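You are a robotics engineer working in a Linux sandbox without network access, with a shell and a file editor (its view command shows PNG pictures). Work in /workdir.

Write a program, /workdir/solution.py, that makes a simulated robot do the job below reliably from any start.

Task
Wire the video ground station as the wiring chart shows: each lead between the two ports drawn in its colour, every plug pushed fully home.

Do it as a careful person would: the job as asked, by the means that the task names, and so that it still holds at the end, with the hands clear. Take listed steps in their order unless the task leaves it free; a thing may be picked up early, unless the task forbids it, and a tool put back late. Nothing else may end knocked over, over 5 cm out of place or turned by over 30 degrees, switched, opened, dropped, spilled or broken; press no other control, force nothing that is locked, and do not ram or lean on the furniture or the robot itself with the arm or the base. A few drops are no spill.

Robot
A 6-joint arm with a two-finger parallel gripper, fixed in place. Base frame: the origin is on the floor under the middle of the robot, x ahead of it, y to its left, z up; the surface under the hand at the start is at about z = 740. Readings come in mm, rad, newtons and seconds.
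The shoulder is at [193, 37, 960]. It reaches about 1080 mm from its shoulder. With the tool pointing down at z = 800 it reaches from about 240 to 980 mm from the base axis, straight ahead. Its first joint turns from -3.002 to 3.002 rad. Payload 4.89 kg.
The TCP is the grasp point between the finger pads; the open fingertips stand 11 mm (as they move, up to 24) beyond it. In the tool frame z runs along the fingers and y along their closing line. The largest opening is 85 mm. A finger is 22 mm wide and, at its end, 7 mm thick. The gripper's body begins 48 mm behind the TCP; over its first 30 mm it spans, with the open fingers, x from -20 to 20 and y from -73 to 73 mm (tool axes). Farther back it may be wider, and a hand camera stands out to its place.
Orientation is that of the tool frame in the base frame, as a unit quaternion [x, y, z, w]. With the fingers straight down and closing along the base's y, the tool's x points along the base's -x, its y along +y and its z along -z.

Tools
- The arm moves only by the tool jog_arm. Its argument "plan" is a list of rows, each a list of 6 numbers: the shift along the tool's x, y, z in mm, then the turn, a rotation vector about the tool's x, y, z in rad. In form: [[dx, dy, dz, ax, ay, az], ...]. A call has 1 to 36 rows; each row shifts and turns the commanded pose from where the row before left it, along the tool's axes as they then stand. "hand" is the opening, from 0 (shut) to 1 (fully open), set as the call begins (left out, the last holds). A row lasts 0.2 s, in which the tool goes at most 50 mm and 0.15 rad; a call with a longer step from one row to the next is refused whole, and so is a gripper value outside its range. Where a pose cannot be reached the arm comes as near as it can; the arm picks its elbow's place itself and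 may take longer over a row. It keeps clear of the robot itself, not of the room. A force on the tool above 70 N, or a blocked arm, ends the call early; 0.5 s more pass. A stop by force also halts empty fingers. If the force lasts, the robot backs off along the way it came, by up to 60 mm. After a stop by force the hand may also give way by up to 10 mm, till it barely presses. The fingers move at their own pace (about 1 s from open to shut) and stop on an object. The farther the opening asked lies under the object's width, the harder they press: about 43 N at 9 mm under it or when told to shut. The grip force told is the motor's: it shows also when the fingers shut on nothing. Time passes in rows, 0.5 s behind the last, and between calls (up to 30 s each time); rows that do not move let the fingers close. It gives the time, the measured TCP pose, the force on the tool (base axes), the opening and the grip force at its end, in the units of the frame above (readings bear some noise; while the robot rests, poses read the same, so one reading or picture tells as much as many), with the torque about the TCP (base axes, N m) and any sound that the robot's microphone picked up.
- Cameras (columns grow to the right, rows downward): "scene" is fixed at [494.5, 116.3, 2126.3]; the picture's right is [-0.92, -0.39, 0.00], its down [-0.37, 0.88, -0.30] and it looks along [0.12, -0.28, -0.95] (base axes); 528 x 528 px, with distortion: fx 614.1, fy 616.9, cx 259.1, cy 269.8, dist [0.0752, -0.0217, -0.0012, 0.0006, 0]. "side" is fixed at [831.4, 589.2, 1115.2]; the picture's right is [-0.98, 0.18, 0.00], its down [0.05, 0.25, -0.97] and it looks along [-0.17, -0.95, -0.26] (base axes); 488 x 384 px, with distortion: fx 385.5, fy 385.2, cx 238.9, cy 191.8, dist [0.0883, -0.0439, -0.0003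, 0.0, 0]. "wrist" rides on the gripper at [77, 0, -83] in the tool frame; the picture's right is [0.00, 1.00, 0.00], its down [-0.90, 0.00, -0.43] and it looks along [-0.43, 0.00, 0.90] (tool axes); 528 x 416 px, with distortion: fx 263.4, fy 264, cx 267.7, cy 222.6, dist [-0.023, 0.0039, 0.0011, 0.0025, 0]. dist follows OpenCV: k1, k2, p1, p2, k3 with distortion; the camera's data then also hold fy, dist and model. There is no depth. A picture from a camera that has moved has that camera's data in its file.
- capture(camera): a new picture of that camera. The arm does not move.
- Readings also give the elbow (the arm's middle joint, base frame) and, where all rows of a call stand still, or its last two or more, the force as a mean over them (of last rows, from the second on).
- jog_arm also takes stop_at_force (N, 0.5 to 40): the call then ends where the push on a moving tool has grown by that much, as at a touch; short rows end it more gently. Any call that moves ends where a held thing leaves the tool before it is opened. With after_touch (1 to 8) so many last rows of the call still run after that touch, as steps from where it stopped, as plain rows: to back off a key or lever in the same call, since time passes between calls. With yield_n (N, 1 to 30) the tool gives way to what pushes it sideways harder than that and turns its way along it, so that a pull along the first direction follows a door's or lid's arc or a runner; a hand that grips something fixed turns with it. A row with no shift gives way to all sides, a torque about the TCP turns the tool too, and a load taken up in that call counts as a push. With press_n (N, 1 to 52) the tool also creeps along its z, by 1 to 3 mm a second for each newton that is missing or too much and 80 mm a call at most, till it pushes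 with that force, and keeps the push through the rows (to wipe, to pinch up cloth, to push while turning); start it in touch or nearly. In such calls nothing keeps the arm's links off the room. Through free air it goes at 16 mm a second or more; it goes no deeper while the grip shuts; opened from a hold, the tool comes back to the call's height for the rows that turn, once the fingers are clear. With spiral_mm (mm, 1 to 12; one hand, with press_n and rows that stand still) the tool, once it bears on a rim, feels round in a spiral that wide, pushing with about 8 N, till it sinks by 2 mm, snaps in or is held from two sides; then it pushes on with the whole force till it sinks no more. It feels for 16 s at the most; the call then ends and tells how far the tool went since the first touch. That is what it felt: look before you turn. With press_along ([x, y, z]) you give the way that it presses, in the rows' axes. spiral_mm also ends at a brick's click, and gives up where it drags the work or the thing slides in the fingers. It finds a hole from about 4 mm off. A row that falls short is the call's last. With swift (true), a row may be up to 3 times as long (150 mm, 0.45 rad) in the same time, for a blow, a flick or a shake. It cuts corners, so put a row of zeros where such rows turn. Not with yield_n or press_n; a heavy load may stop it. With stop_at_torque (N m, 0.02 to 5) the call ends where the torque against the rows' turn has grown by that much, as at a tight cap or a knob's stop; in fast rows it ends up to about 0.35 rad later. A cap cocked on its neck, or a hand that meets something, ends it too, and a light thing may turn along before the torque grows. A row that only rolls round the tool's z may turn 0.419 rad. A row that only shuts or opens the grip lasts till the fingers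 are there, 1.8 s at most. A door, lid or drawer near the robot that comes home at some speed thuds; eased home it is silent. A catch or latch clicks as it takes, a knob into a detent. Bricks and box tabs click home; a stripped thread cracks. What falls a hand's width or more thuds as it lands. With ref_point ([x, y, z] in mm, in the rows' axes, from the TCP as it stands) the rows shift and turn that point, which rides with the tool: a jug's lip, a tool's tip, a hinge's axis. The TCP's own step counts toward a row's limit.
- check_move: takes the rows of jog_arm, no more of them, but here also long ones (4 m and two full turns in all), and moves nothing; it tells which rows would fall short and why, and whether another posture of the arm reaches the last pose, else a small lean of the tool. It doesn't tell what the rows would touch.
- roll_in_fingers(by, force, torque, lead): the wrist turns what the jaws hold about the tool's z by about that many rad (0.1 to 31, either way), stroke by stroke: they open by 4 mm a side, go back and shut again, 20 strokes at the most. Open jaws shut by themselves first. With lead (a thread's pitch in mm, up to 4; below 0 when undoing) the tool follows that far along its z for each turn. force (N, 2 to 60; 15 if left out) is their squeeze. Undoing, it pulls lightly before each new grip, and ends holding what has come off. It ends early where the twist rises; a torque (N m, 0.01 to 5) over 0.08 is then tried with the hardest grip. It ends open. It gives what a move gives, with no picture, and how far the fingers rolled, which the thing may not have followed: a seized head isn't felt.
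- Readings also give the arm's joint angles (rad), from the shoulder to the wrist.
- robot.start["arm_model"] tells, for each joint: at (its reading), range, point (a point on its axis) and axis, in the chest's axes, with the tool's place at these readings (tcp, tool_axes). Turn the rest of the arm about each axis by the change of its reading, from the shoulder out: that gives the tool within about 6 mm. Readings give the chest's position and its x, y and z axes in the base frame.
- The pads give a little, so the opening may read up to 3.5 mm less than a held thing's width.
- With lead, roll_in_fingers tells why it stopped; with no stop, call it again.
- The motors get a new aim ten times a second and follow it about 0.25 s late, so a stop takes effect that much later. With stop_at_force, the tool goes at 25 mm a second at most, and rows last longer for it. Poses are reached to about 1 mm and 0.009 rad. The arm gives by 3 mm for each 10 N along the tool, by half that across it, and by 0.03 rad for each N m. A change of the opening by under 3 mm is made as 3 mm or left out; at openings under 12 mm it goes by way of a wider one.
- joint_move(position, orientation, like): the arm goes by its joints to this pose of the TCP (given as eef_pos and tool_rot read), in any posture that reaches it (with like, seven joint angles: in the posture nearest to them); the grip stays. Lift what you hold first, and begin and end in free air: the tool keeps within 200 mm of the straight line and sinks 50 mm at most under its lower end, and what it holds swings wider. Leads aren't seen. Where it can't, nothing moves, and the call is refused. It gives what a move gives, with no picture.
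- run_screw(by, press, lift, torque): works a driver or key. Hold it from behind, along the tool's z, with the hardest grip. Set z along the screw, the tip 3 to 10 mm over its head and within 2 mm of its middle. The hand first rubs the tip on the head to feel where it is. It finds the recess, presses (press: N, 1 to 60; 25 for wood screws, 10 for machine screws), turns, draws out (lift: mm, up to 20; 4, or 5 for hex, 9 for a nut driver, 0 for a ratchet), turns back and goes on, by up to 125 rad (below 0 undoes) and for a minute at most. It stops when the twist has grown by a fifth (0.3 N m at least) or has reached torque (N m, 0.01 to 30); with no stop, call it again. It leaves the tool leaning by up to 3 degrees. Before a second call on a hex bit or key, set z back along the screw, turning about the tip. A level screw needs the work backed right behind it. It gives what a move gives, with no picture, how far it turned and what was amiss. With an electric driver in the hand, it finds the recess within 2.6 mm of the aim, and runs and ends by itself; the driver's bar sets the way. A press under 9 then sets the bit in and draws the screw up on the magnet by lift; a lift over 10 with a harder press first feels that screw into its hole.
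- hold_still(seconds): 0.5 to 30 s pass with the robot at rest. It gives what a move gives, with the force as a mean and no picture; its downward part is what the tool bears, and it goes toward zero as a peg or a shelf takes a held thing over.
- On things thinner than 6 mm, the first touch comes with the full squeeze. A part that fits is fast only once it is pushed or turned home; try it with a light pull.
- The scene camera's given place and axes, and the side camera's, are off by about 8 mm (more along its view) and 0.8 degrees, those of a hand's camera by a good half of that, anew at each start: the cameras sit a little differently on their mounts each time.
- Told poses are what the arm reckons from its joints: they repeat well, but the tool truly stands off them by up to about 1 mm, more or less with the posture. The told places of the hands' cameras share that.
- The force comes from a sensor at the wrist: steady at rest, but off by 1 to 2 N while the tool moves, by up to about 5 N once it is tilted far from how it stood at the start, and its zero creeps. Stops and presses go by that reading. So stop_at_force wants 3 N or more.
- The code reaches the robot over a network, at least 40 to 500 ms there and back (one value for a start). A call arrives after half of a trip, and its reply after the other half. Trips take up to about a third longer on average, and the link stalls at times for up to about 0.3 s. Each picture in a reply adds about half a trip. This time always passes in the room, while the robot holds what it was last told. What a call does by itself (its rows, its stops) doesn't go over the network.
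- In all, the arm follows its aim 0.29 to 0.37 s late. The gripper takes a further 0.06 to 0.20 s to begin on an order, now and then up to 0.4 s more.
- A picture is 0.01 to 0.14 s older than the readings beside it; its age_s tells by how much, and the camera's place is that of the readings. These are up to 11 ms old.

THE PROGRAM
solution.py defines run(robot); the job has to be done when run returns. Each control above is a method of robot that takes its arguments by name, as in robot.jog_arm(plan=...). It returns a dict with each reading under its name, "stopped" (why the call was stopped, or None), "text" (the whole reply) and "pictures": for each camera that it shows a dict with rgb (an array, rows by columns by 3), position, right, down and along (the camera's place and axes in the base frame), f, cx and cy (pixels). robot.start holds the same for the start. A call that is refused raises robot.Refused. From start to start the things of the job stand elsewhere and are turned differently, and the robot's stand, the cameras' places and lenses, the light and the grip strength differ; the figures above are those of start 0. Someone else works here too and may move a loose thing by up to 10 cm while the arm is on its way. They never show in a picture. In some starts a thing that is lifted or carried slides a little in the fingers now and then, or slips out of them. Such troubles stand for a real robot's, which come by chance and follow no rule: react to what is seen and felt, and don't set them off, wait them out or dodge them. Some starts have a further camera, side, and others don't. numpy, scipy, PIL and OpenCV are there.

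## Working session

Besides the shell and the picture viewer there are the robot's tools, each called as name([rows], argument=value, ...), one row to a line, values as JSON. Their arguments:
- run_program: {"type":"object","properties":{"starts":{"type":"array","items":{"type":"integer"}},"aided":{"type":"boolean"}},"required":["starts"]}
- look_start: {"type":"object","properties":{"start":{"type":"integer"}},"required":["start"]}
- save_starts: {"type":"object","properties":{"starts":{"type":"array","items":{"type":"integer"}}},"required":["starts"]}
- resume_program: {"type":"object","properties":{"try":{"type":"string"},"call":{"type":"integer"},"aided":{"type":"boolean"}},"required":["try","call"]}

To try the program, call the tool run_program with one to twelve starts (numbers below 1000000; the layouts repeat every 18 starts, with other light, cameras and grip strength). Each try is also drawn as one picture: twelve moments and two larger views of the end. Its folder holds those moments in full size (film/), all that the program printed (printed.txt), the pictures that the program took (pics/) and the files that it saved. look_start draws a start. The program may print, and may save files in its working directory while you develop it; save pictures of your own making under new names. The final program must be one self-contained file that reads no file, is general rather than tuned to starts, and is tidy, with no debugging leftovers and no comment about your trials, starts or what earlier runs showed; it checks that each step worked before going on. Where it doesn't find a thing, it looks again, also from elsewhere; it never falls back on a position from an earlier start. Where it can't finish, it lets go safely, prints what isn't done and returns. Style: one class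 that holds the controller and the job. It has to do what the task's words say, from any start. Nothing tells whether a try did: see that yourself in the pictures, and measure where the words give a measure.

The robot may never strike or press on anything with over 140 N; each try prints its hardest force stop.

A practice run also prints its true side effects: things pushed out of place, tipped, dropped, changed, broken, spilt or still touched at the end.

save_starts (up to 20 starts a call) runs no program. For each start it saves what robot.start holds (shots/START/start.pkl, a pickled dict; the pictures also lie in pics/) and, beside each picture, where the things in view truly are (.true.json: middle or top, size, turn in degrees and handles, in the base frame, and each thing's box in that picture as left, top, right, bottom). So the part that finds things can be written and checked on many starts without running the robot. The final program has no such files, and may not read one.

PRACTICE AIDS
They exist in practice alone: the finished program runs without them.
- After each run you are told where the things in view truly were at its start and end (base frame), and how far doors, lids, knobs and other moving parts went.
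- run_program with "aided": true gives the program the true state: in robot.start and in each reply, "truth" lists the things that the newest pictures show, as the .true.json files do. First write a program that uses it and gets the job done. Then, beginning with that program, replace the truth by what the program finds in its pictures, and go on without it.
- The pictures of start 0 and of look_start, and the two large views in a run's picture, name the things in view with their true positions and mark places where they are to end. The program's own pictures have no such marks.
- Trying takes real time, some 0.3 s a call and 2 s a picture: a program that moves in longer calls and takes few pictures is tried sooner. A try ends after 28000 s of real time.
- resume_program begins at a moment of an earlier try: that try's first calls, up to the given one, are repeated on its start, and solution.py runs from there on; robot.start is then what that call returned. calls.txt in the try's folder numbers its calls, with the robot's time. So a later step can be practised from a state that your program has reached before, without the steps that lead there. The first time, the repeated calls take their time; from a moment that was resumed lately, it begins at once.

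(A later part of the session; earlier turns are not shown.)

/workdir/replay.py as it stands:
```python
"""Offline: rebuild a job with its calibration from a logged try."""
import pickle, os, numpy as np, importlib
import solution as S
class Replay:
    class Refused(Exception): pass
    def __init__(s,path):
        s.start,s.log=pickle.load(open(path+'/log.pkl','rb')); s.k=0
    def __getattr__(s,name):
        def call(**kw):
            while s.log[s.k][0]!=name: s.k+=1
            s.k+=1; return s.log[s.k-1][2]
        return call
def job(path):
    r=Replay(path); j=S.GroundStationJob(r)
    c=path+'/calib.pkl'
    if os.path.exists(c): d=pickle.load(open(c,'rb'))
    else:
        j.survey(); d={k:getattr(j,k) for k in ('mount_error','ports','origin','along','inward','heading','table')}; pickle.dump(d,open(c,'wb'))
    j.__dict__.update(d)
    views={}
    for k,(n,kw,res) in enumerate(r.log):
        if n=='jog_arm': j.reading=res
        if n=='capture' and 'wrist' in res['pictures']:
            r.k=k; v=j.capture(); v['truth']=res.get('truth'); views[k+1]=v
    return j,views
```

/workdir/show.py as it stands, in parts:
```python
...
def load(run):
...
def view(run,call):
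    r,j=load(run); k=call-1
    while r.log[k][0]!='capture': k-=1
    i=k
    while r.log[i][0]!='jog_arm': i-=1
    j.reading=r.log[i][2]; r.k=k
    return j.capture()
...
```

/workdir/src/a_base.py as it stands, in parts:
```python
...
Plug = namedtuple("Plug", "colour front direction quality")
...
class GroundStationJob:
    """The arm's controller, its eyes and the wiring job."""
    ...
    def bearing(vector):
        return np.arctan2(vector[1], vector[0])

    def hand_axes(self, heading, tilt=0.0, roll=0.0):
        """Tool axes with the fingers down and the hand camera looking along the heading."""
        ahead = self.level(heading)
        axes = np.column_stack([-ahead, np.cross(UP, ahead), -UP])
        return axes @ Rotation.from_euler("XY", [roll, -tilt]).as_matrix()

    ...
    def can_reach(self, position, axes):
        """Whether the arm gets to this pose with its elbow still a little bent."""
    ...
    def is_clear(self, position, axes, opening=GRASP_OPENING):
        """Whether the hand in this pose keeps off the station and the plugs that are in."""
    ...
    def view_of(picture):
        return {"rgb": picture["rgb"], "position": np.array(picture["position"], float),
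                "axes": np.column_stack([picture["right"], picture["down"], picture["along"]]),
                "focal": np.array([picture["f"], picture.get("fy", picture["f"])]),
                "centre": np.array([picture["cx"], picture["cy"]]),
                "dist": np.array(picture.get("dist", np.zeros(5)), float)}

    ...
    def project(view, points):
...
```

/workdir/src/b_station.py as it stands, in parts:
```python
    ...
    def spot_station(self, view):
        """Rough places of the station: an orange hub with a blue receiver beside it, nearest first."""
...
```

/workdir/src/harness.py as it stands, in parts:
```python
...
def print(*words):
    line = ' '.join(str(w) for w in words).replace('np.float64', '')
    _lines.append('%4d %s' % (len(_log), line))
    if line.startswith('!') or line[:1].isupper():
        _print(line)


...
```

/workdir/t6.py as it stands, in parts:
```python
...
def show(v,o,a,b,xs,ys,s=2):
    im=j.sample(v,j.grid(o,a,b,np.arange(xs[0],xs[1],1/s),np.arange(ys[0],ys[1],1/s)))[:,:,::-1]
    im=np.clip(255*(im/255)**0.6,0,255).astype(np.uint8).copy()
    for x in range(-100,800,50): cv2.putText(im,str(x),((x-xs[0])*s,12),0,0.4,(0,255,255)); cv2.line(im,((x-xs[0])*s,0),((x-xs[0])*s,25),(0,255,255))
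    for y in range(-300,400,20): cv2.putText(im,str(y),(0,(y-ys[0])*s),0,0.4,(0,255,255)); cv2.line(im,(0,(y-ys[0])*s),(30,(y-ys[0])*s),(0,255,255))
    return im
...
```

```bash
cd /workdir && cat runs/010_start1/dbg.txt | head -150; cat calls.py; cat show.py
```

```text
   9     STOP stopped in row 9: the force on the tool passed its limit at 70 N (the readings are from after the stop); the commanded pose is now the measured one None
  10 table 741.20 [-0.4, -0.3, -0.5]
  21 sightings [3 4 4 4 5 6 5 5 4 3] mount [-0.016, 1.197, -4.393, -0.001, -0.015, -0.001] cost 7.0 heading -44.96 [ 952.2 -216.3  776.1]
  27   gaps
  27   plan cost 0.53 {}
  27 white try 9 50s [534.  18.] 10 q 0.89
  29   close: q 1.00 room 36.6
  31   seen [533.2  18.1   3.9] yaw 8 heights [-1.7 -1.4] q 1.00
  34   down: short -1.7 [0.2, 0.1, 2.3] [ 0.  -0.2 -1.7]
  35   width 12.9 [-20.7  -0.3  17.2] [-1.    -0.     0.002]
  38   held: edges [(0.0), (0.0), (3.0)] fix 0.4 0.9 0.063 w 12.9
  49   gaps
  49   plan cost 0.30 {}
  49 purple try 3 93s [177.  22.] -30 q 0.99
  51   close: q 0.98 room 17.5
  53   seen [177.   23.    4.5] yaw -31 heights [-1.1 -0.9] q 0.97
  55   down: short -1.4 [-1.1, 1.1, 5.0] [ 0.2 -0.8 -1.4]
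  56   width 12.4 [-20.    0.1  22.5] [-0.995 -0.     0.104]
  59   held: edges [(-0.25), (-0.5), (-1.0)] fix -0.2 -0.4 -0.011 w 12.0
  62   push 9: gap 5.5 None [ 0.6 -0.1] [-0.2, 0.3, -0.8]
  63   push 24: gap -1.7 snap [ 0.1 -0.3] [-1.6, 0.6, -0.3]
  70   gaps 3:0.8/1.0
  70   plan cost 0.36 {}
  70 green try 2 138s [122. 101.] -20 q 0.98
  72   close: q 1.00 room 14.7
  74   seen [123.3 100.6   3.6] yaw -22 heights [-2.  -1.5] q 1.00
  77   down: short -1.6 [0.0, 1.0, 3.8] [ 0.4 -0.6 -1.6]
  78   width 12.9 [-19.7   0.2  17.7] [-1.     0.     0.017]
  81   held: edges [(0.5), (0.25), (-0.25)] fix 0.1 -0.0 -0.016 w 12.9
  83   push 9: gap 6.9 None [0.7 0.1] [1.0, 0.2, -1.2]
  84   push 24: gap -1.6 snap [-0.   0.5] [-18.8, 13.6, 4.0]
  91   gaps 2:1.0/1.0 3:1.2/1.0
  91   plan cost 0.38 {}
  91 red try 0 183s [-23. 115.] 0 q 0.92
  93   close: q 1.00 room 54.7
  95   seen [-23.  113.4   3.6] yaw -4 heights [-2.  -2.1] q 1.00
  98   down: short -1.2 [0.4, 0.3, -0.7] [ 1.4 -1.1 -1.2]
  99   width 12.9 [-19.3  -0.2  17.5] [-1.     0.    -0.002]
 111   gaps 2:0.7/1.0 3:1.1/1.0
 111   plan cost 0.47 {}
 111 yellow try 5 224s [392.  95.] -20 q 0.92
 113   close: q 1.00 room 20.1
 115   seen [390.2  92.8   3.9] yaw -16 heights [-1.7 -2. ] q 1.00
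 118   down: short -1.0 [-0.1, 1.2, 0.3] [ 1.  -0.7 -1. ]
 119   width 12.9 [-20.   -0.6  17.7] [-1.    -0.    -0.002]
 122   held: edges [(0.5), (0.25), (0.25)] fix 0.2 0.1 -0.006 w 12.9
 125   push 9: gap 5.3 None [0.2 0.5] [-0.3, 1.0, 1.3]
 126   push 24: gap -3.9 snap [ 0.5 -0.6] [-18.1, 15.5, 3.6]
 133   gaps 2:0.7/1.0 3:1.2/1.0 5:0.5/1.0
 133   plan cost 0.31 {}
 133 yellow try 7 271s [470. 116.] -50 q 0.96
 135   close: q 1.00 room 9.8
 137   seen [470.4 115.1   4.3] yaw -50 heights [-1.3 -1.4] q 1.00
 140   down: short -1.4 [-0.2, 1.1, 1.0] [ 0.9 -0.9 -1.4]
 141   width 12.9 [-20.3  -1.   17.4] [-1.    -0.    -0.007]
 144   held: edges [(0.75), (0.75), (0.75)] fix 0.4 0.4 -0.004 w 12.9
 145     STOP stopped in row 3: the force on the tool changed by as much as was asked; the commanded pose now lies on the row's line, as far along as the tool got None
 157   gaps 2:0.8/1.0 3:1.3/1.0 5:0.5/1.0
 157   plan cost 0.45 {}
 157 white try 8 320s [457.  30.] 10 q 0.93
 159   close: q 0.99 room 37.3
 161   seen [453.8  30.2   5.1] yaw 15 heights [-0.5 -0.6] q 0.99
 163   down: short -1.6 [0.3, 1.1, 0.7] [ 0.5 -0.5 -1.6]
 164   width 12.9 [-20.2   0.1  17.3] [-1.    -0.     0.001]
 167   held: edges [(0.25), (0.25), (0.0)] fix 0.1 0.0 -0.007 w 12.9
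 169   push 9: gap 5.5 None [0.6 0.9] [0.2, 1.8, 0.8]
 170   push 24: gap -3.0 snap [ 0.7 -0.2] [-17.0, 16.3, 3.6]
 172     STOP stopped in row 3: the force on the tool changed by as much as was asked; the commanded pose now lies on the row's line, as far along as the tool got None
 177   gaps 2:0.4/1.0 3:0.9/1.0 5:0.2/1.0 8:0.5/1.0
 177   plan cost 0.49 {}
 177 purple try 6 364s [241.  63.] -10 q 0.98
 179   close: q 1.00 room 11.4
 181   seen [243.6  63.6   4.3] yaw -14 heights [-1.3 -1.5] q 0.99
 184   down: short -1.5 [-0.6, 0.6, 1.7] [ 0.4 -0.7 -1.5]
 185   width 12.9 [-20.1   0.1  17.4] [-1.  0. -0.]
 188   held: edges [(0.5), (0.5), (0.25)] fix 0.2 0.2 -0.008 w 12.9
 191   push 9: gap 6.1 None [0.2 0.1] [0.2, -1.2, 0.2]
 192   push 24: gap -3.6 snap [ 0.3 -0.5] [-18.7, 13.9, 4.2]
 199   gaps 2:1.0/1.0 3:1.2/1.0 5:0.4/1.0 6:1.0/1.0 8:0.3/1.0
 199   plan cost 0.51 {}
 199 green try 4 414s [203. 135.] -40 q 0.96
 201   close: q 1.00 room 12.3
 203   seen [202.4 132.4   3.3] yaw -37 heights [-2.3 -1.6] q 1.00
 206   down: short -0.9 [0.2, 0.5, 0.1] [ 1.  -0.7 -0.9]
 207   width 12.9 [-20.2  -0.9  17.8] [-1. -0.  0.]
 210   held: edges [(0.75), (0.5), (0.25)] fix 0.3 0.2 -0.012 w 12.9
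 213   push 9: gap 5.2 None [0.4 0.8] [-4.8, 1.5, 1.5]
 214   push 24: gap -4.5 snap [ 0.3 -0.1] [-21.1, 13.8, 5.1]
 216     STOP stopped in row 2: the force on the tool changed by as much as was asked; the commanded pose now lies on the row's line, as far along as the tool got None
 221   gaps 2:0.5/1.0 3:1.0/1.0 4:0.8/1.0 5:0.3/1.0 6:0.5/1.0 8:0.4/1.0
 221   plan cost 0.54 {}
 221 red try 1 461s [ 56. 119.] 0 q 0.93
 223   close: q 1.00 room 15.8
 225   seen [ 57.5 118.8   3.7] yaw -5 heights [-1.9 -1.7] q 1.00
 228   down: short -1.7 [0.5, -0.2, 2.1] [ 0.4  0.4 -1.7]
 229   width 12.9 [-20.8  -0.3  17.3] [-1.    -0.     0.004]
 232   held: edges [(0.5), (0.25), (0.0)] fix 0.1 0.1 -0.011 w 12.9
 235   push 9: gap 7.4 None [0.6 0.6] [-2.5, 2.0, -0.1]
 236   push 24: gap -3.4 snap [0.4 0.2] [-20.3, 13.1, 4.0]
 243   gaps 1:1.1/1.0 2:0.9/1.0 3:1.4/1.0 4:0.8/1.0 5:0.5/1.0 6:1.1/1.0 8:0.6/1.0
 243   plan cost 0.58 {}
 243 red try 0 508s [22. 54.] -10 q 0.95
 245   close: q 1.00 room 35.7
 247   seen [22.6 53.5  4.1] yaw -12 heights [-1.5 -1.1] q 1.00
 250   down: short -1.5 [-0.2, 1.0, 0.5] [ 1.9 -1.  -1.5]
 251   width 12.9 [-19.2  -1.1  17.4] [-1.    -0.    -0.002]
 263   gaps 1:0.9/1.0 2:0.6/1.0 3:1.1/1.0 4:0.6/1.0 5:0.3/1.0 6:1.2/1.0 8:0.6/1.0
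 263   plan cost 1.09 {}
 263 yellow try 7 549s [406.  84.] -30 q 0.92
 265   close: q 1.00 room 12.2
 267   seen [403.8  81.8   3.7] yaw -26 heights [-1.9 -2.1] q 1.00
 270   down: short -1.5 [-0.9, 1.7, 2.0] [ 1.2 -0.3 -1.5]
 271   width 12.9 [-20.1  -0.6  17.4] [-1. -0. -0.]
 274   held: edges [(0.75), (0.75), (0.5)] fix 0.3 0.3 -0.010 w 12.9
 275     STOP stopped in row 3: the force on the tool changed by as much as was asked; the commanded pose now lies on the row's line, as far along as the tool got None
 287   gaps 1:1.3/1.0 2:0.8/1.0 3:1.3/1.0 4:1.3/1.0 5:0.5/1.0 6:0.4/1.0 8:0.3/1.0
 287   plan cost 1.64 {}
 287 white try 9 599s [621.  60.] -40 q 0.86
 289   close: q 1.00 room 46.6
 291   seen [619.5  58.1   4.7] yaw -36 heights [-0.9 -0.8] q 0.76
 293   down: short -0.5 [0.4, 0.7, -0.1] [-0.3 -0.4 -0.5]
 294   width 12.9 [-20.5   0.4  18.3] [-1. -0. -0.]
 297   held: edges [(0.5), (0.5), (3.0)] fix 0.6 1.0 0.050 w 12.9
 308   gaps 1:1.1/1.0 2:0.4/1.0 3:1.1/1.0 4:0.8/1.0 5:0.3/1.0 6:1.2/1.0 8:0.4/1.0
 308   plan cost 2.24 {}
 308 white try 9 642s [539.  89.] -20 q 0.87
 310   close: q 1.00 room 46.2
 312   seen [538.9  87.7   4.2] yaw -21 heights [-1.4 -1.1] q 0.96
 314   down: short -0.9 [-0.6, 0.9, 0.8] [-0.6  0.1 -0.9]
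 315   width 12.9 [-21.3   0.6  17.9] [-1. -0. -0.]
 318   held: edges [(0.5), (0.25), (3.5)] fix 0.6 1.2 0.063 w 12.9
 329   gaps 1:1.1/1.0 2:1.0/1.0 3:1.0/1.0 4:0.8/1.0 5:0.2/1.0 6:0.5/1.0 8:0.4/1.0
 329   plan cost 3.17 {}
 329 red try 0 686s [-47.  76.] 30 q 0.95
 331   close: q 1.00 room 91.3
 333   seen [-45.7  75.8   3.3] yaw 27 heights [-2.3 -2.6] q 1.00
 336   down: short 121.2 [-0.9, 1.2, -0.2] [ -5.7  -6.3 121.2]
 336   bad width 21.6
 343   gaps 1:1.3/1.0 2:0.1/1.0 3:0.4/1.0 4:0.4/1.0 5:0.3/1.0 6:0.4/1.0 8:0.1/0.9
 343   plan cost 6.37 {7: (277, 96, -10, 0.3), 9: (260, 24, 130, 0.35)}
 343 red try 0 712s [-47.  76.] 30 q 0.86
 345   close: q 1.00 room 99.0
 347   seen [-45.4  74.1   2.8] yaw 29 heights [-2.8 -3.8] q 0.68
 350   down: short 53.2 [-0.4, 0.7, 0.9] [89.  41.3 53.2]
 350   bad width 21.6
 363   UNSEATED 2 inf
 373   UNSEATED 3 inf
 383   UNSEATED 4 inf
 393   UNSEATED 5 inf
 403   UNSEATED 6 inf
import sys,show,numpy as np
np.set_printoptions(suppress=True,precision=2,linewidth=200)
r,j=show.load(sys.argv[1])
for rng in sys.argv[2:]:
    a,b=map(int,rng.split('-'))
    for k in range(a,b+1):
        n,kw,res=r.log[k-1]
        if n=='capture': print(k,'capture'); continue
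        j.reading=res; p,R=j.pose()
        print(k,len(kw.get('plan',[])),{a:(round(b,2) if np.isscalar(b) else b) for a,b in kw.items() if a!='plan'},np.round(j.station_coordinates(p),1),'yaw %.0f tilt %.0f'%(np.degrees(j.bearing(-R[:,0])-j.heading),np.degrees(np.arccos(-R[2,2]))),'F',res['force'],'w',res['width'],'q',np.array(res['joint angles']) if '-q' in sys.argv[0:1] or len(sys.argv)>3 else '',(res['stopped'] or '')[:40],res.get('heard') or '')
"""show.py out cols  run:call[:along] ...  -> rectified table pictures (last capture at or before the call)"""
import pickle,sys,cv2,numpy as np,re
import replay, solution as S
_c={}
def load(run):
    if run not in _c:
        import glob
        path=glob.glob('runs/*'+run.split('_')[0]+'_start'+run.split('_')[1])[0]
        r=replay.Replay(path); j=S.GroundStationJob(r); t=open(path+'/dbg.txt').read()
        m=re.search(r'mount (\[.*?\]) cost \S+ heading (\S+) \[(.*?)\]',t)
        j.mount_error=np.array(eval(m[1])); j.set_station(np.array(m[3].split(),float),j.level(np.radians(float(m[2])-90)))
        j.table=float(re.findall(r'table (\S+)',t)[-1]); j.ports=j.origin+np.outer(S.PORT_ALONG,j.along)
        _c[run]=(r,j)
        ks=[k for k,e in enumerate(r.log) if e[0]=='capture']
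        v=view(run,ks[1]+1); g=np.median(j.sample(v,j.grid(j.place(110, 60, 0), j.along, -j.inward, np.arange(0, 360, 4), np.arange(0, 160, 4))),axis=(0,1)); j.grey=g/g.mean()
    return _c[run]
def view(run,call):
    r,j=load(run); k=call-1
    while r.log[k][0]!='capture': k-=1
    i=k
    while r.log[i][0]!='jog_arm': i-=1
    j.reading=r.log[i][2]; r.k=k
    return j.capture()
def top(run,call,along=None,cell=1.0,w=350):
    r,j=load(run); v=view(run,call)
    if along is None: along=j.station_coordinates(v['position'])[0]
    pts=j.grid(j.place(along,0,5),j.along,-j.inward,np.arange(-w/2,w/2,cell),np.arange(-25,245,cell))
    im=j.sample(v,pts); im=np.clip(im*135/np.median(im[im>0]),0,255).astype(np.uint8)[...,::-1].copy()
    cv2.putText(im,'%s:%d @%d'%(run,call,along),(2,12),0,0.45,(255,255,0))
    return im
if __name__=='__main__':
    cols=int(sys.argv[1]); ims=[]
    for a in sys.argv[2:]:
        p=a.split(':')
        for c in p[1].split(','): ims.append(top(p[0],int(c),float(p[2]) if len(p)>2 else None))
    while len(ims)%cols: ims.append(ims[0]*0)
    cv2.imwrite('v/a.png',np.vstack([np.hstack(ims[k:k+cols]) for k in range(0,len(ims),cols)]))
```

```bash
cd /workdir && cat > txt.py <<'E'
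import sys,pickle,glob
run=sys.argv[1]
path=glob.glob('runs/*'+run.split('_')[0]+'_start'+run.split('_')[1])[0]
st,log=pickle.load(open(path+'/log.pkl','rb'))
for k in map(int,sys.argv[2:]):
    n,kw,r=log[k-1]; print(k,n,{a:b for a,b in kw.items() if a!='plan'},len(kw.get('plan',[])),'\n',r['text'][:700],'\n keys',[x for x in r if x not in('text','pictures')])
E
python txt.py 010_1 7 9 101 102 332 335; python calls.py 010_1 1-10 99-104 330-337
```

```text
7 jog_arm {'hand': 0.24705882352941178} 5 
 clock: 12.9
eef_pos: [715.2, -413.0, 979.0]
tool_rot: [0.38, 0.92, 0.047, -0.081]
force: [0.2, -0.6, -0.2]
torque: [0.06, 0.06, -0.04]
width: 20.7
grip_force: 0.0
joint angles: [-0.747, 0.838, 0.0, 0.754, 1.407, 1.538, 0.033]
elbow: [297.0, -210.0, 1243.9]
joints allow a turn about the tool's z of: [2.967, -2.967]
chest position: [0.2, -0.1, 960.0]
chest axes: [[1.0, -0.0001, -0.0001], [0.0001, 1.0, 0.0001], [0.0001, -0.0001, 1.0]] 
 keys ['stopped', 'clock', 'eef_pos', 'tool_rot', 'force', 'torque', 'width', 'grip_force', 'joint angles', 'elbow', "joints allow a turn about the tool's z of", 'chest position', 'chest axes']
9 jog_arm {'hand': 0.15294117647058825} 9 
 clock: 15.8
eef_pos: [685.6, -376.2, 764.9]
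tool_rot: [0.381, 0.924, 0.02, -0.017]
force: [0.1, -0.4, -0.6]
mean force: [-0.86, 0.25, 5.83]
torque: [0.09, -0.01, -0.03]
width: 12.9
grip_force: 0.1
joint angles: [-0.735, 0.831, 0.0, 1.382, 2.168, 1.545, 0.047]
elbow: [298.0, -204.9, 1246.0]
joints allow a turn about the tool's z of: [2.967, -2.967]
chest position: [0.1, 0.0, 960.0]
chest axes: [[1.0, 0.0, -0.0001], [0.0, 1.0, 0.0], [0.0001, 0.0, 1.0]]
stops so far: 1, the hardest at 70 N
stopped in row 9: the force on the tool passed its limit at 70 N (the readings are from after the stop); the commanded pose is now the measured one 
 keys ['stopped', 'clock', 'eef_pos', 'tool_rot', 'force', 'mean force', 'torque', 'width', 'grip_force', 'joint angles', 'elbow', "joints allow a turn about the tool's z of", 'chest position', 'chest axes', 'stops so far', 'stopped in row 9']
101 jog_arm {'stop_at_force': 6.5} 2 
 clock: 205.5
eef_pos: [875.3, -104.7, 816.9]
tool_rot: [0.416, 0.909, 0.0, -0.001]
force: [0.2, 0.8, -0.5]
mean force: [0.3, 0.76, -0.4]
torque: [-0.13, 0.0, -0.01]
width: 12.9
grip_force: 29.2
joint angles: [-0.291, 0.956, 0.0, 0.995, 1.951, 1.569, 0.567]
elbow: [395.1, -93.0, 1205.0]
joints allow a turn about the tool's z of: [2.443, -3.491]
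chest position: [0.1, 0.0, 960.0]
chest axes: [[1.0, 0.0, 0.0], [0.0, 1.0, 0.0], [0.0, 0.0, 1.0]]
stops so far: 1, the hardest at 70 N 
 keys ['stopped', 'clock', 'eef_pos', 'tool_rot', 'force', 'mean force', 'torque', 'width', 'grip_force', 'joint angles', 'elbow', "joints allow a turn about the tool's z of", 'chest position', 'chest axes', 'stops so far']
102 jog_arm {'stop_at_force': 6.5} 4 
 clock: 209.4
eef_pos: [886.1, -179.7, 816.8]
tool_rot: [0.382, 0.924, -0.001, 0.001]
force: [-0.6, 1.2, -0.1]
torque: [-0.16, -0.1, 0.0]
width: 12.9
grip_force: 29.3
joint angles: [-0.372, 1.021, 0.0, 0.871, 1.894, 1.574, 0.41]
elbow: [399.9, -124.9, 1182.2]
joints allow a turn about the tool's z of: [2.618, -3.316]
chest position: [0.1, 0.0, 960.0]
chest axes: [[1.0, -0.0001, 0.0], [0.0001, 1.0, 0.0], [0.0, 0.0, 1.0]]
stops so far: 1, the hardest at 70 N 
 keys ['stopped', 'clock', 'eef_pos', 'tool_rot', 'force', 'torque', 'width', 'grip_force', 'joint angles', 'elbow', "joints allow a turn about the tool's z of", 'chest position', 'chest axes', 'stops so far']
332 jog_arm {'hand': 0.24705882352941178} 7 
 clock: 694.7
eef_pos: [884.9, -156.9, 943.4]
tool_rot: [0.16, 0.987, 0.007, -0.009]
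force: [-0.3, 1.4, 0.2]
torque: [-0.21, -0.08, -0.03]
width: 21.6
grip_force: 0.1
joint angles: [-0.351, 0.937, 0.0, 0.695, 1.611, 1.56, -0.031]
elbow: [384.1, -111.1, 1212.0]
joints allow a turn about the tool's z of: [2.967, -2.967]
chest position: [0.1, 0.0, 960.0]
chest axes: [[1.0, 0.0, 0.0], [0.0, 1.0, 0.0], [0.0, 0.0, 1.0]]
stops so far: 1, the hardest at 70 N 
 keys ['stopped', 'clock', 'eef_pos', 'tool_rot', 'force', 'torque', 'width', 'grip_force', 'joint angles', 'elbow', "joints allow a turn about the tool's z of", 'chest position', 'chest axes', 'stops so far']
335 jog_arm {} 1 
 clock: 699.2
eef_pos: [904.7, -130.3, 902.1]
tool_rot: [0.16, 0.987, 0.006, -0.01]
force: [-0.3, 0.9, -1.0]
torque: [-0.1, -0.08, -0.02]
width: 21.6
grip_force: 0.0
joint angles: [-0.312, 1.009, 0.0, 0.667, 1.653, 1.562, 0.007]
elbow: [404.1, -103.9, 1187.0]
joints allow a turn about the tool's z of: [2.967, -2.967]
chest position: [0.1, 0.0, 960.0]
chest axes: [[1.0, 0.0, 0.0], [0.0, 1.0, 0.0], [0.0, 0.0, 1.0]]
stops so far: 1, the hardest at 70 N 
 keys ['stopped', 'clock', 'eef_pos', 'tool_rot', 'force', 'torque', 'width', 'grip_force', 'joint angles', 'elbow', "joints allow a turn about the tool's z of", 'chest position', 'chest axes', 'stops so far']
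1 11 {'hand': 1.0} [833.9 353.8 218.9] yaw -30 tilt 28 F [-0.2, 1.8, -0.5] w 85.1 q [-1.83  0.08  0.    2.19  2.71  1.33 -0.47]  
2 capture
3 2 {'hand': 1.0} [818.3 382.6 234.4] yaw -30 tilt 32 F [-0.4, 1.2, -0.5] w 85.1 q [-1.89 -0.03  0.    2.29  2.74  1.28 -0.51]  
4 capture
5 14 {'hand': 1.0} [262.8 175.3 209.8] yaw -4 tilt 26 F [-1.5, 0.5, -0.2] w 85.1 q [-0.62  0.31  0.    1.92  2.68  1.65  0.21]  
6 capture
7 5 {'hand': 0.25} [306.7  28.7 237.8] yaw 0 tilt 11 F [0.2, -0.6, -0.2] w 20.7 q [-0.75  0.84  0.    0.75  1.41  1.54  0.03]  
8 capture
9 9 {'hand': 0.15} [301.5  75.7  23.7] yaw 0 tilt 3 F [0.1, -0.4, -0.6] w 12.9 q [-0.73  0.83  0.    1.38  2.17  1.54  0.05] stopped in row 9: the force on the tool  
10 22 {'stop_at_force': 5} [300.9  77.4  23.5] yaw 0 tilt 2 F [-0.4, -0.3, -0.5] w 12.9 q [-0.73  0.83  0.    1.4   2.19  1.55  0.05] stopped in row 7: the force on the tool  
99 4 {'hand': 0.0} [-24.5 133.3  23. ] yaw -4 tilt 0 F [0.2, 0.2, -0.4] w 12.9 q [-0.29  1.02  0.    1.02  2.04  1.57  0.57]  
100 4 {'stop_at_force': 6.5} [-24.6 133.3  75.8] yaw -4 tilt 0 F [0.4, 0.8, -0.6] w 12.9 q [-0.29  0.96  0.    0.99  1.95  1.57  0.57]  
101 2 {'stop_at_force': 6.5} [-24.6 133.3  75.7] yaw -4 tilt 0 F [0.2, 0.8, -0.5] w 12.9 q [-0.29  0.96  0.    0.99  1.95  1.57  0.57]  
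102 4 {'stop_at_force': 6.5} [20.8 72.6 75.6] yaw 0 tilt 0 F [-0.6, 1.2, -0.1] w 12.9 q [-0.37  1.02  0.    0.87  1.89  1.57  0.41]  
103 3 {'stop_at_force': 6.5} [20.5 72.7 33.3] yaw -0 tilt 0 F [-0.2, 0.7, 0.2] w 12.9 q [-0.37  1.07  0.    0.89  1.96  1.57  0.41]  
104 4 {'stop_at_force': 5} [20.5 72.8 23.6] yaw -0 tilt 0 F [0.1, 1.0, 0.2] w 12.9 q [-0.37  1.08  0.    0.9   1.98  1.57  0.41]  
330 9 {'hand': 0.25} [-52.9  90.1 253.4] yaw 0 tilt 2 F [-0.8, 1.0, 0.6] w 21.6 q [-0.29  1.21  0.    0.04  1.22  1.56  0.49]  
331 capture
332 7 {'hand': 0.25} [  5.5  89.6 202.2] yaw 27 tilt 1 F [-0.3, 1.4, 0.2] w 21.6 q [-0.35  0.94  0.    0.69  1.61  1.56 -0.03]  
333 capture
334 3 {'stop_at_force': 8} [  5.5  90.5 160.6] yaw 27 tilt 1 F [-0.4, 0.9, 0.3] w 21.6 q [-0.35  0.95  0.    0.78  1.7   1.56 -0.03]  
335 1 {} [-27.3  94.4 160.9] yaw 27 tilt 1 F [-0.3, 0.9, -1.0] w 21.6 q [-0.31  1.01  0.    0.67  1.65  1.56  0.01]  
336 11 {'stop_at_force': 5} [-27.4  94.7 145.5] yaw 27 tilt 1 F [-0.9, 1.2, -0.2] w 21.6 q [-0.31  1.01  0.    0.69  1.69  1.56  0.01]  
337 3 {'hand': 0.25} [-27.4  94.7 145.6] yaw 27 tilt 1 F [-0.7, 1.1, -0.1] w 21.6 q [-0.31  1.01  0.    0.69  1.69  1.56  0.01]  /workdir/show.py:15: RuntimeWarning: invalid value encountered in divide
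  v=view(run,ks[1]+1); g=np.median(j.sample(v,j.grid(j.place(110, 60, 0), j.along, -j.inward, np.arange(0, 360, 4), np.arange(0, 160, 4))),axis=(0,1)); j.grey=g/g.mean()
```

```bash
cd /workdir && cat > drift.py <<'E'
import sys,pickle,glob,numpy as np
from scipy.spatial.transform import Rotation as Ro
np.set_printoptions(suppress=True,precision=1,linewidth=200)
run=sys.argv[1]; thr=float(sys.argv[2])
path=glob.glob('runs/*'+run.split('_')[0]+'_start'+run.split('_')[1])[0]
st,log=pickle.load(open(path+'/log.pkl','rb'))
def pose(r): return np.array(r['eef_pos']),Ro.from_quat(r['tool_rot']).as_matrix()
p,R=pose(st); last=np.zeros(3); t0=0; q0=np.array(st['joint angles'])
for k,(n,kw,r) in enumerate(log,1):
    if n!='jog_arm':
        if 'clock' in r: t0=r['clock']
        continue
    p0=p
    for row in np.array(kw['plan']):
        p=p+R@row[:3]; R=R@Ro.from_rotvec(row[3:]).as_matrix()
    m,M=pose(r); q=np.array(r['joint angles'])
    if r['stopped']: p,R=m,M; last=0*last
    else:
        e=m-p
        if np.linalg.norm(e-last)>thr: print(k,len(kw['plan']),'move',p-p0,'err',e,'rot %.1f'%np.degrees(Ro.from_matrix(R.T@M).magnitude()),'dt %.1f'%(r['clock']-t0),'elbow %.2f->%.2f'%(q0[3],q[3]),[l for l in r['text'].split('\n') if 'row' in l])
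        last=e
    t0=r['clock']; q0=q
E
python drift.py 010_1 4 | head -40; for s in 0 4 5 9 14; do echo $s; python drift.py 010_$s 5 | head -12; done
```

```text
3 2 move [-15.6  57.9  30. ] err [  7.3 -26.1 -14.4] rot 2.7 dt 2.4 elbow 2.19->2.29 ["out of reach, approached as far as the arm can: row 2 (row 2: the arm would meet the robot's body; short by 31.0 mm and 0.052 rad)"]
5 14 move [539.7 245.  -30. ] err [  6.8 -24.5  -9. ] rot 2.8 dt 4.2 elbow 2.29->1.92 []
7 5 move [  72.4 -133.2   35. ] err [  7.1 -26.  -16. ] rot 2.5 dt 2.2 elbow 1.92->0.75 []
84 18 move [ 12.1 -12.1   0. ] err [-5.6  6.6  0.4] rot 1.1 dt 4.4 elbow 1.00->0.91 []
86 3 move [ 0.  0. 25.] err [-0.1  1.1  0.8] rot 0.3 dt 1.8 elbow 0.92->0.88 []
126 16 move [ 11. -11.   0.] err [-4.7  4.3 -1.1] rot 1.4 dt 4.1 elbow 1.21->1.14 []
128 3 move [ 0.  0. 25.] err [-0.6  0.1 -2.2] rot 0.3 dt 1.8 elbow 1.14->1.12 []
170 16 move [ 11.1 -11.1   0. ] err [-5.1  5.1 -1.1] rot 1.1 dt 4.1 elbow 1.31->1.25 []
192 17 move [ 11.5 -11.5   0. ] err [-4.7  4.6 -0.6] rot 1.4 dt 4.2 elbow 1.28->1.21 []
194 3 move [ 0.  0. 25.] err [-0.5  0.2 -1.3] rot 0.5 dt 1.9 elbow 1.21->1.19 []
214 16 move [ 10.9 -10.8   0. ] err [-4.   4.1 -0.9] rot 1.4 dt 4.1 elbow 1.17->1.09 []
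236 18 move [ 12.5 -12.4   0. ] err [-4.7  4.9 -0.4] rot 0.9 dt 4.5 elbow 0.87->0.77 []
238 3 move [ 0.  0. 25.] err [ 0.3  0.1 -0.4] rot 0.4 dt 1.8 elbow 0.78->0.75 []
330 9 move [ 111.   179.1 -125. ] err [-24.2 -35.5 123.4] rot 1.5 dt 4.7 elbow 0.44->0.04 ['out of reach, approached as far as the arm can: row 6 (row 6: joint 3 at its end (1 is at the shoulder); short by 43.0 mm and 0.017 rad)']
340 9 move [ -91.8 -161.2  130. ] err [ 66.5 126.2  45.9] rot 27.5 dt 1.5 elbow 0.43->0.03 ['out of reach, approached as far as the arm can: row 2 (row 2: joint 3 at its end (1 is at the shoulder); short by 33.0 mm and 0.0 rad)']
342 9 move [-261.5 -261.8    0. ] err [234.1 106.6  41.5] rot 27.7 dt 3.6 elbow 0.03->0.04 ['out of reach, approached as far as the arm can: row 8 (row 8: joint 3 at its end (1 is at the shoulder); short by 31.0 mm and 0.0 rad)']
344 17 move [ 372.4  440.9 -125. ] err [ 12.2 222.1  42.7] rot 27.8 dt 7.4 elbow 0.04->0.48 []
346 7 move [-39.1 -41.8 -50.8] err [ 41.7 207.4  42.6] rot 28.0 dt 3.0 elbow 0.48->0.71 []
348 3 move [ -0.1  -0.4 -40.9] err [ 47.  205.4  43.6] rot 28.0 dt 3.7 elbow 0.71->0.71 []
349 5 move [ -37.6 -164.3    0. ] err [124.1 205.8  54.1] rot 28.0 dt 2.0 elbow 0.71->0.34 []
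353 2 move [ 0.   0.  77.2] err [112.6 209.5  53.1] rot 28.0 dt 1.3 elbow 0.34->0.29 []
354 8 move [-34.2  27.5 130. ] err [135.8 184.3  -0.5] rot 56.1 dt 1.2 elbow 0.29->0.03 ['out of reach, approached as far as the arm can: row 2 (row 2: joint 3 at its end (1 is at the shoulder); short by 10.0 mm and 0.0 rad)']
356 9 move [-261.5 -261.8    0. ] err [396.7 435.8  -0.9] rot 56.3 dt 1.4 elbow 0.03->0.02 ['out of reach, approached as far as the arm can: row 1 (row 1: joint 3 at its end (1 is at the shoulder); short by 31.0 mm and 0.0 rad)']
358 12 move [ 275.6  226.5 -120. ] err [138.  564.6  -4.7] rot 55.9 dt 3.9 elbow 0.02->0.32 []
360 3 move [-31.8 -31.8  -0. ] err [176.3 551.7  -2.9] rot 55.9 dt 2.0 elbow 0.32->0.40 []
362 4 move [63.6 63.7  0. ] err [ 99.3 577.8  -7.3] rot 56.0 dt 2.1 elbow 0.40->0.17 []
364 6 move [-46.    3.5 120. ] err [ 82.  539.7 -20.3] rot 55.9 dt 2.5 elbow 0.17->0.36 []
366 9 move [-261.5 -261.8    0. ] err [397.  436.6  -0.6] rot 56.1 dt 3.0 elbow 0.36->0.05 []
368 11 move [ 245.2  196.  -120. ] err [174.4 553.   -2.6] rot 56.2 dt 3.6 elbow 0.05->0.39 []
370 4 move [-31.8 -31.8  -0. ] err [212.7 540.7   0.2] rot 56.2 dt 2.1 elbow 0.39->0.44 []
372 5 move [63.6 63.7  0. ] err [136.2 565.   -5.1] rot 56.2 dt 3.2 elbow 0.44->0.31 []
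374 6 move [-15.6  33.9 120. ] err [ 82.1 540.  -20.9] rot 56.1 dt 3.3 elbow 0.31->0.37 []
376 9 move [-261.5 -261.8    0. ] err [396.8 436.4  -1.3] rot 56.3 dt 3.1 elbow 0.37->0.09 []
378 10 move [ 189.4  140.1 -120. ] err [242.  531.5   2. ] rot 55.9 dt 3.3 elbow 0.09->0.45 []
380 4 move [-31.8 -31.8   0. ] err [280.1 518.4   4.1] rot 55.9 dt 2.1 elbow 0.45->0.45 []
382 5 move [63.6 63.7  0. ] err [203.5 543.6  -0.7] rot 55.9 dt 2.3 elbow 0.45->0.43 []
384 7 move [ 40.2  89.8 120. ] err [ 82.7 540.8 -21.4] rot 56.1 dt 2.9 elbow 0.43->0.35 []
386 9 move [-261.5 -261.8    0. ] err [396.9 438.1  -1.3] rot 56.1 dt 3.9 elbow 0.35->0.06 []
388 9 move [ 156.9  107.6 -120. ] err [280.2 519.2   3.3] rot 55.9 dt 3.2 elbow 0.06->0.46 []
390 4 move [-31.8 -31.8   0. ] err [319.3 505.6   6.3] rot 55.9 dt 3.0 elbow 0.46->0.42 []
0
4
5
60 16 move [ 10.7 -10.7   0. ] err [-6.1  6.7  0. ] rot 0.6 dt 3.9 elbow 1.69->1.66 []
62 3 move [ 0.  0. 25.] err [-1.   0.3  1.2] rot 0.3 dt 1.8 elbow 1.66->1.63 []
148 16 move [ 10.6 -10.6   0. ] err [-5.8  5.8 -0.7] rot 1.3 dt 3.9 elbow 1.83->1.79 []
150 3 move [ 0.  0. 25.] err [-0.6  0.4 -0.3] rot 0.4 dt 1.8 elbow 1.80->1.78 []
191 16 move [ 10.6 -10.6   0. ] err [-6.2  5.8 -0.5] rot 1.4 dt 3.9 elbow 1.75->1.71 []
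193 3 move [ 0.  0. 25.] err [-0.8  0.4 -0.4] rot 0.2 dt 1.7 elbow 1.71->1.69 []
9
14
```

```bash
cd /workdir && cat > t20.py <<'E'
import show,numpy as np,solution as S
r,j=show.load('010_1')
j.reading=r.log[100][2]
held=S.Plug('red',np.array([-19.3,0,17.5]),np.array([-1,0,-0.002]),1)
for roll in (0,0.06,-0.06,0.12,-0.12,0.26,-0.26):
    axes=j.hand_axes(j.heading,np.arcsin(held.direction[2]),roll)
    p=j.ports[0]-axes@held.front
    print(roll,p.round(),j.is_clear(p-j.inward,axes),j.can_reach(p+6*j.inward,axes))
print(j.ports[0], j.origin, j.table)
E
python t20.py 2>&1 | tail -9; python calls.py 010_1 141-148 272-277 2>/dev/null
```

```text
  v=view(run,ks[1]+1); g=np.median(j.sample(v,j.grid(j.place(110, 60, 0), j.along, -j.inward, np.arange(0, 360, 4), np.arange(0, 160, 4))),axis=(0,1)); j.grey=g/g.mean()
0 [ 939. -203.  794.] False True
0.06 [ 939. -202.  794.] False False
-0.06 [ 938. -203.  794.] False True
0.12 [ 940. -201.  794.] False False
-0.12 [ 937. -204.  794.] False True
0.26 [ 942. -199.  793.] False False
-0.26 [ 935. -206.  793.] False True
[ 952.2 -216.3  776.1] [ 952.2 -216.3  776.1] 741.2
141 4 {'hand': 0.0} [453.9 127.7  23.1] yaw -50 tilt 0 F [0.2, 1.2, 0.7] w 12.9 q [-0.95  0.69  0.    1.68  2.36  1.57  0.71]  
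142 4 {'stop_at_force': 6.5} [454.2 128.2  74.6] yaw -50 tilt 0 F [-0.1, 0.6, -1.3] w 12.9 q [-0.95  0.61  0.    1.66  2.26  1.57  0.71]  
143 7 {'stop_at_force': 6.5} [409.   73.6  70. ] yaw -0 tilt 1 F [-0.1, 1.0, -0.8] w 12.9 q [-0.88  0.73  0.    1.45  2.17  1.57 -0.09]  
144 capture
145 3 {'stop_at_force': 6.5} [409.   34.9  51.6] yaw -0 tilt 0 F [-0.5, 1.1, 0.0] w 12.9 q [-0.87  0.83  0.    1.32  2.14  1.57 -0.09] stopped in row 3: the force on the tool  
146 5 {'stop_at_force': 30} [409.2  57.2  51.7] yaw -0 tilt 0 F [0.9, 0.0, -0.1] w 12.9 q [-0.88  0.78  0.    1.41  2.19  1.56 -0.09]  
147 4 {'stop_at_force': 6.5} [409.4  84.7  75.3] yaw -0 tilt 0 F [0.1, 1.0, 0.1] w 12.9 q [-0.88  0.69  0.    1.5   2.19  1.56 -0.09]  
148 2 {'stop_at_force': 6.5} [396.9 103.9  75.2] yaw -0 tilt 0 F [0.0, 0.4, -0.2] w 12.9 q [-0.87  0.66  0.    1.56  2.22  1.56 -0.08]  
272 4 {'stop_at_force': 6.5} [394.  100.3  73.2] yaw -26 tilt 0 F [-0.2, 0.6, -1.5] w 12.9 q [-0.86  0.67  0.    1.55  2.22  1.57  0.38]  
273 4 {'stop_at_force': 6.5} [408.4  72.1  68.3] yaw -0 tilt 0 F [0.3, 1.6, -0.5] w 12.9 q [-0.88  0.72  0.    1.46  2.19  1.57 -0.09]  
274 capture
275 3 {'stop_at_force': 6.5} [408.3  35.2  49.5] yaw -0 tilt 1 F [-0.5, 1.3, -0.3] w 12.9 q [-0.87  0.82  0.    1.34  2.18  1.56 -0.09] stopped in row 3: the force on the tool  
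276 5 {'stop_at_force': 30} [408.5  57.3  50.6] yaw -0 tilt 1 F [0.4, 1.1, -0.1] w 12.9 q [-0.87  0.78  0.    1.42  2.21  1.57 -0.09]  
277 4 {'stop_at_force': 6.5} [408.7  84.9  76.1] yaw -0 tilt 1 F [0.5, 0.8, -0.1] w 12.9 q [-0.88  0.69  0.    1.51  2.21  1.57 -0.09]  
```

```bash
cd /workdir && cat > t21.py <<'E'
import show,numpy as np,solution as S,cv2,sys
ims=[]
for a in sys.argv[1:]:
    run,cs=a.split(':')
    for c in cs.split(','):
        v=show.view(run,int(c)); im=v['rgb'][215:365,218:318]
        im=cv2.resize(im,None,fx=3,fy=3,interpolation=cv2.INTER_CUBIC)[...,::-1].copy()
        cv2.putText(im,a.split(':')[0]+':'+c,(2,12),0,0.45,(255,255,0)); ims.append(im)
cv2.imwrite('v/a.png',np.hstack(ims))
E
python t21.py 010_1:38,167,297,318,122 2>/dev/null; grep -h -B6 "held:" runs/010_start*/dbg.txt | grep -A6 "white try" | grep held
```

```text
 166   held: edges [(0.0), (0.0), (0.25)] fix 0.0 0.1 0.005 w 13.0
 188   held: edges [(0.75), (0.5), (0.75)] fix 0.3 0.4 -0.002 w 13.0
  38   held: edges [(0.0), (0.0), (3.0)] fix 0.4 0.9 0.063 w 12.9
 167   held: edges [(0.25), (0.25), (0.0)] fix 0.1 0.0 -0.007 w 12.9
 297   held: edges [(0.5), (0.5), (3.0)] fix 0.6 1.0 0.050 w 12.9
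 318   held: edges [(0.5), (0.25), (3.5)] fix 0.6 1.2 0.063 w 12.9
 144   held: edges [(-0.75), (-0.5), (-0.5)] fix -0.3 -0.3 0.007 w 12.8
 165   held: edges [(-1.0), (-0.75), (-0.5)] fix -0.4 -0.3 0.014 w 12.8
 165   held: edges [(-0.25), (-0.25), (0.0)] fix -0.1 -0.0 0.007 w 12.8
 187   held: edges [(-0.5), (-0.5), (-0.5)] fix -0.3 -0.3 0.003 w 12.8
 209   held: edges [(-0.75), (-0.75), (-0.5)] fix -0.3 -0.3 0.010 w 12.8
 166   held: edges [(0.0), (0.0), (0.5)] fix 0.1 0.2 0.011 w 12.9
 187   held: edges [(0.0), (0.0), (0.5)] fix 0.1 0.2 0.011 w 12.9
 253   held: edges [(0.0), (0.0), (0.5)] fix 0.1 0.2 0.011 w 12.9
 164   held: edges [(-0.5), (-0.5), (-0.25)] fix -0.2 -0.2 0.008 w 12.7
 185   held: edges [(-0.5), (-0.25), (0.0)] fix -0.1 -0.1 0.011 w 12.7
```

View /workdir/v/a.png

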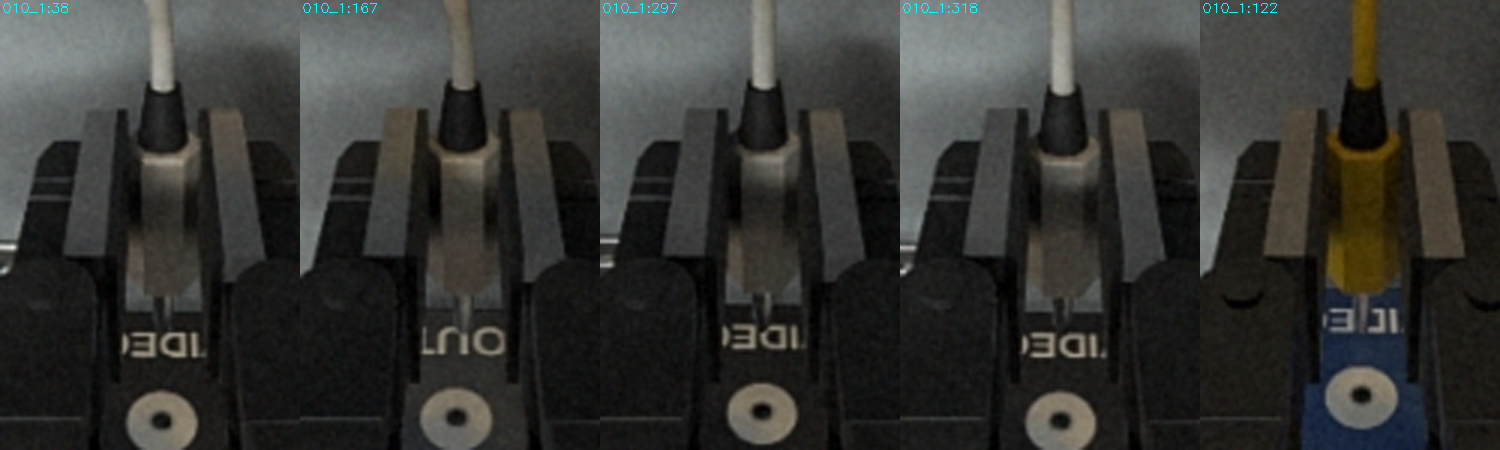

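```bash
cd /workdir && cat > t22.py <<'E'
import pickle,numpy as np,solution as S,cv2,glob,json
class R: pass
ims=[]
for s in range(18):
    r=R(); r.start=pickle.load(open(f'shots/{s}/start.pkl','rb')); j=S.GroundStationJob(r)
    v=j.view_of(r.start['pictures']['scene']); c=j.spot_station(v)
    print(s,[(o[:2].round().tolist(),round(np.degrees(j.bearing(a)))) for o,a in c])
    if len(c)!=1:
        im=v['rgb'][...,::-1].copy()
        for o,a in c:
            p=j.project(v,o+np.outer(S.PORT_ALONG,a))
            for q in p: cv2.circle(im,tuple(int(x) for x in q),2,(0,255,0))
        ims.append(im)
cv2.imwrite('v/a.png',np.hstack(ims))
E
python t22.py
```

```text
0 [([919.0, -113.0], -136)]
1 [([424.0, -680.0], -165), ([970.0, -225.0], -139)]
2 [([998.0, -203.0], -140)]
3 [([916.0, -178.0], -135)]
4 [([865.0, -194.0], -140)]
5 [([801.0, -196.0], -139)]
6 [([778.0, -181.0], -136)]
7 [([916.0, -185.0], -137)]
8 [([984.0, -199.0], -139)]
9 [([890.0, -146.0], -137)]
10 [([957.0, -230.0], -138)]
11 [([785.0, -186.0], -136)]
12 [([921.0, -193.0], -139)]
13 [([904.0, -124.0], -136)]
14 [([932.0, -253.0], -138)]
15 [([891.0, -237.0], -139)]
16 [([922.0, -116.0], -139), ([152.0, -560.0], -104)]
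17 [([855.0, -269.0], -138)]
```

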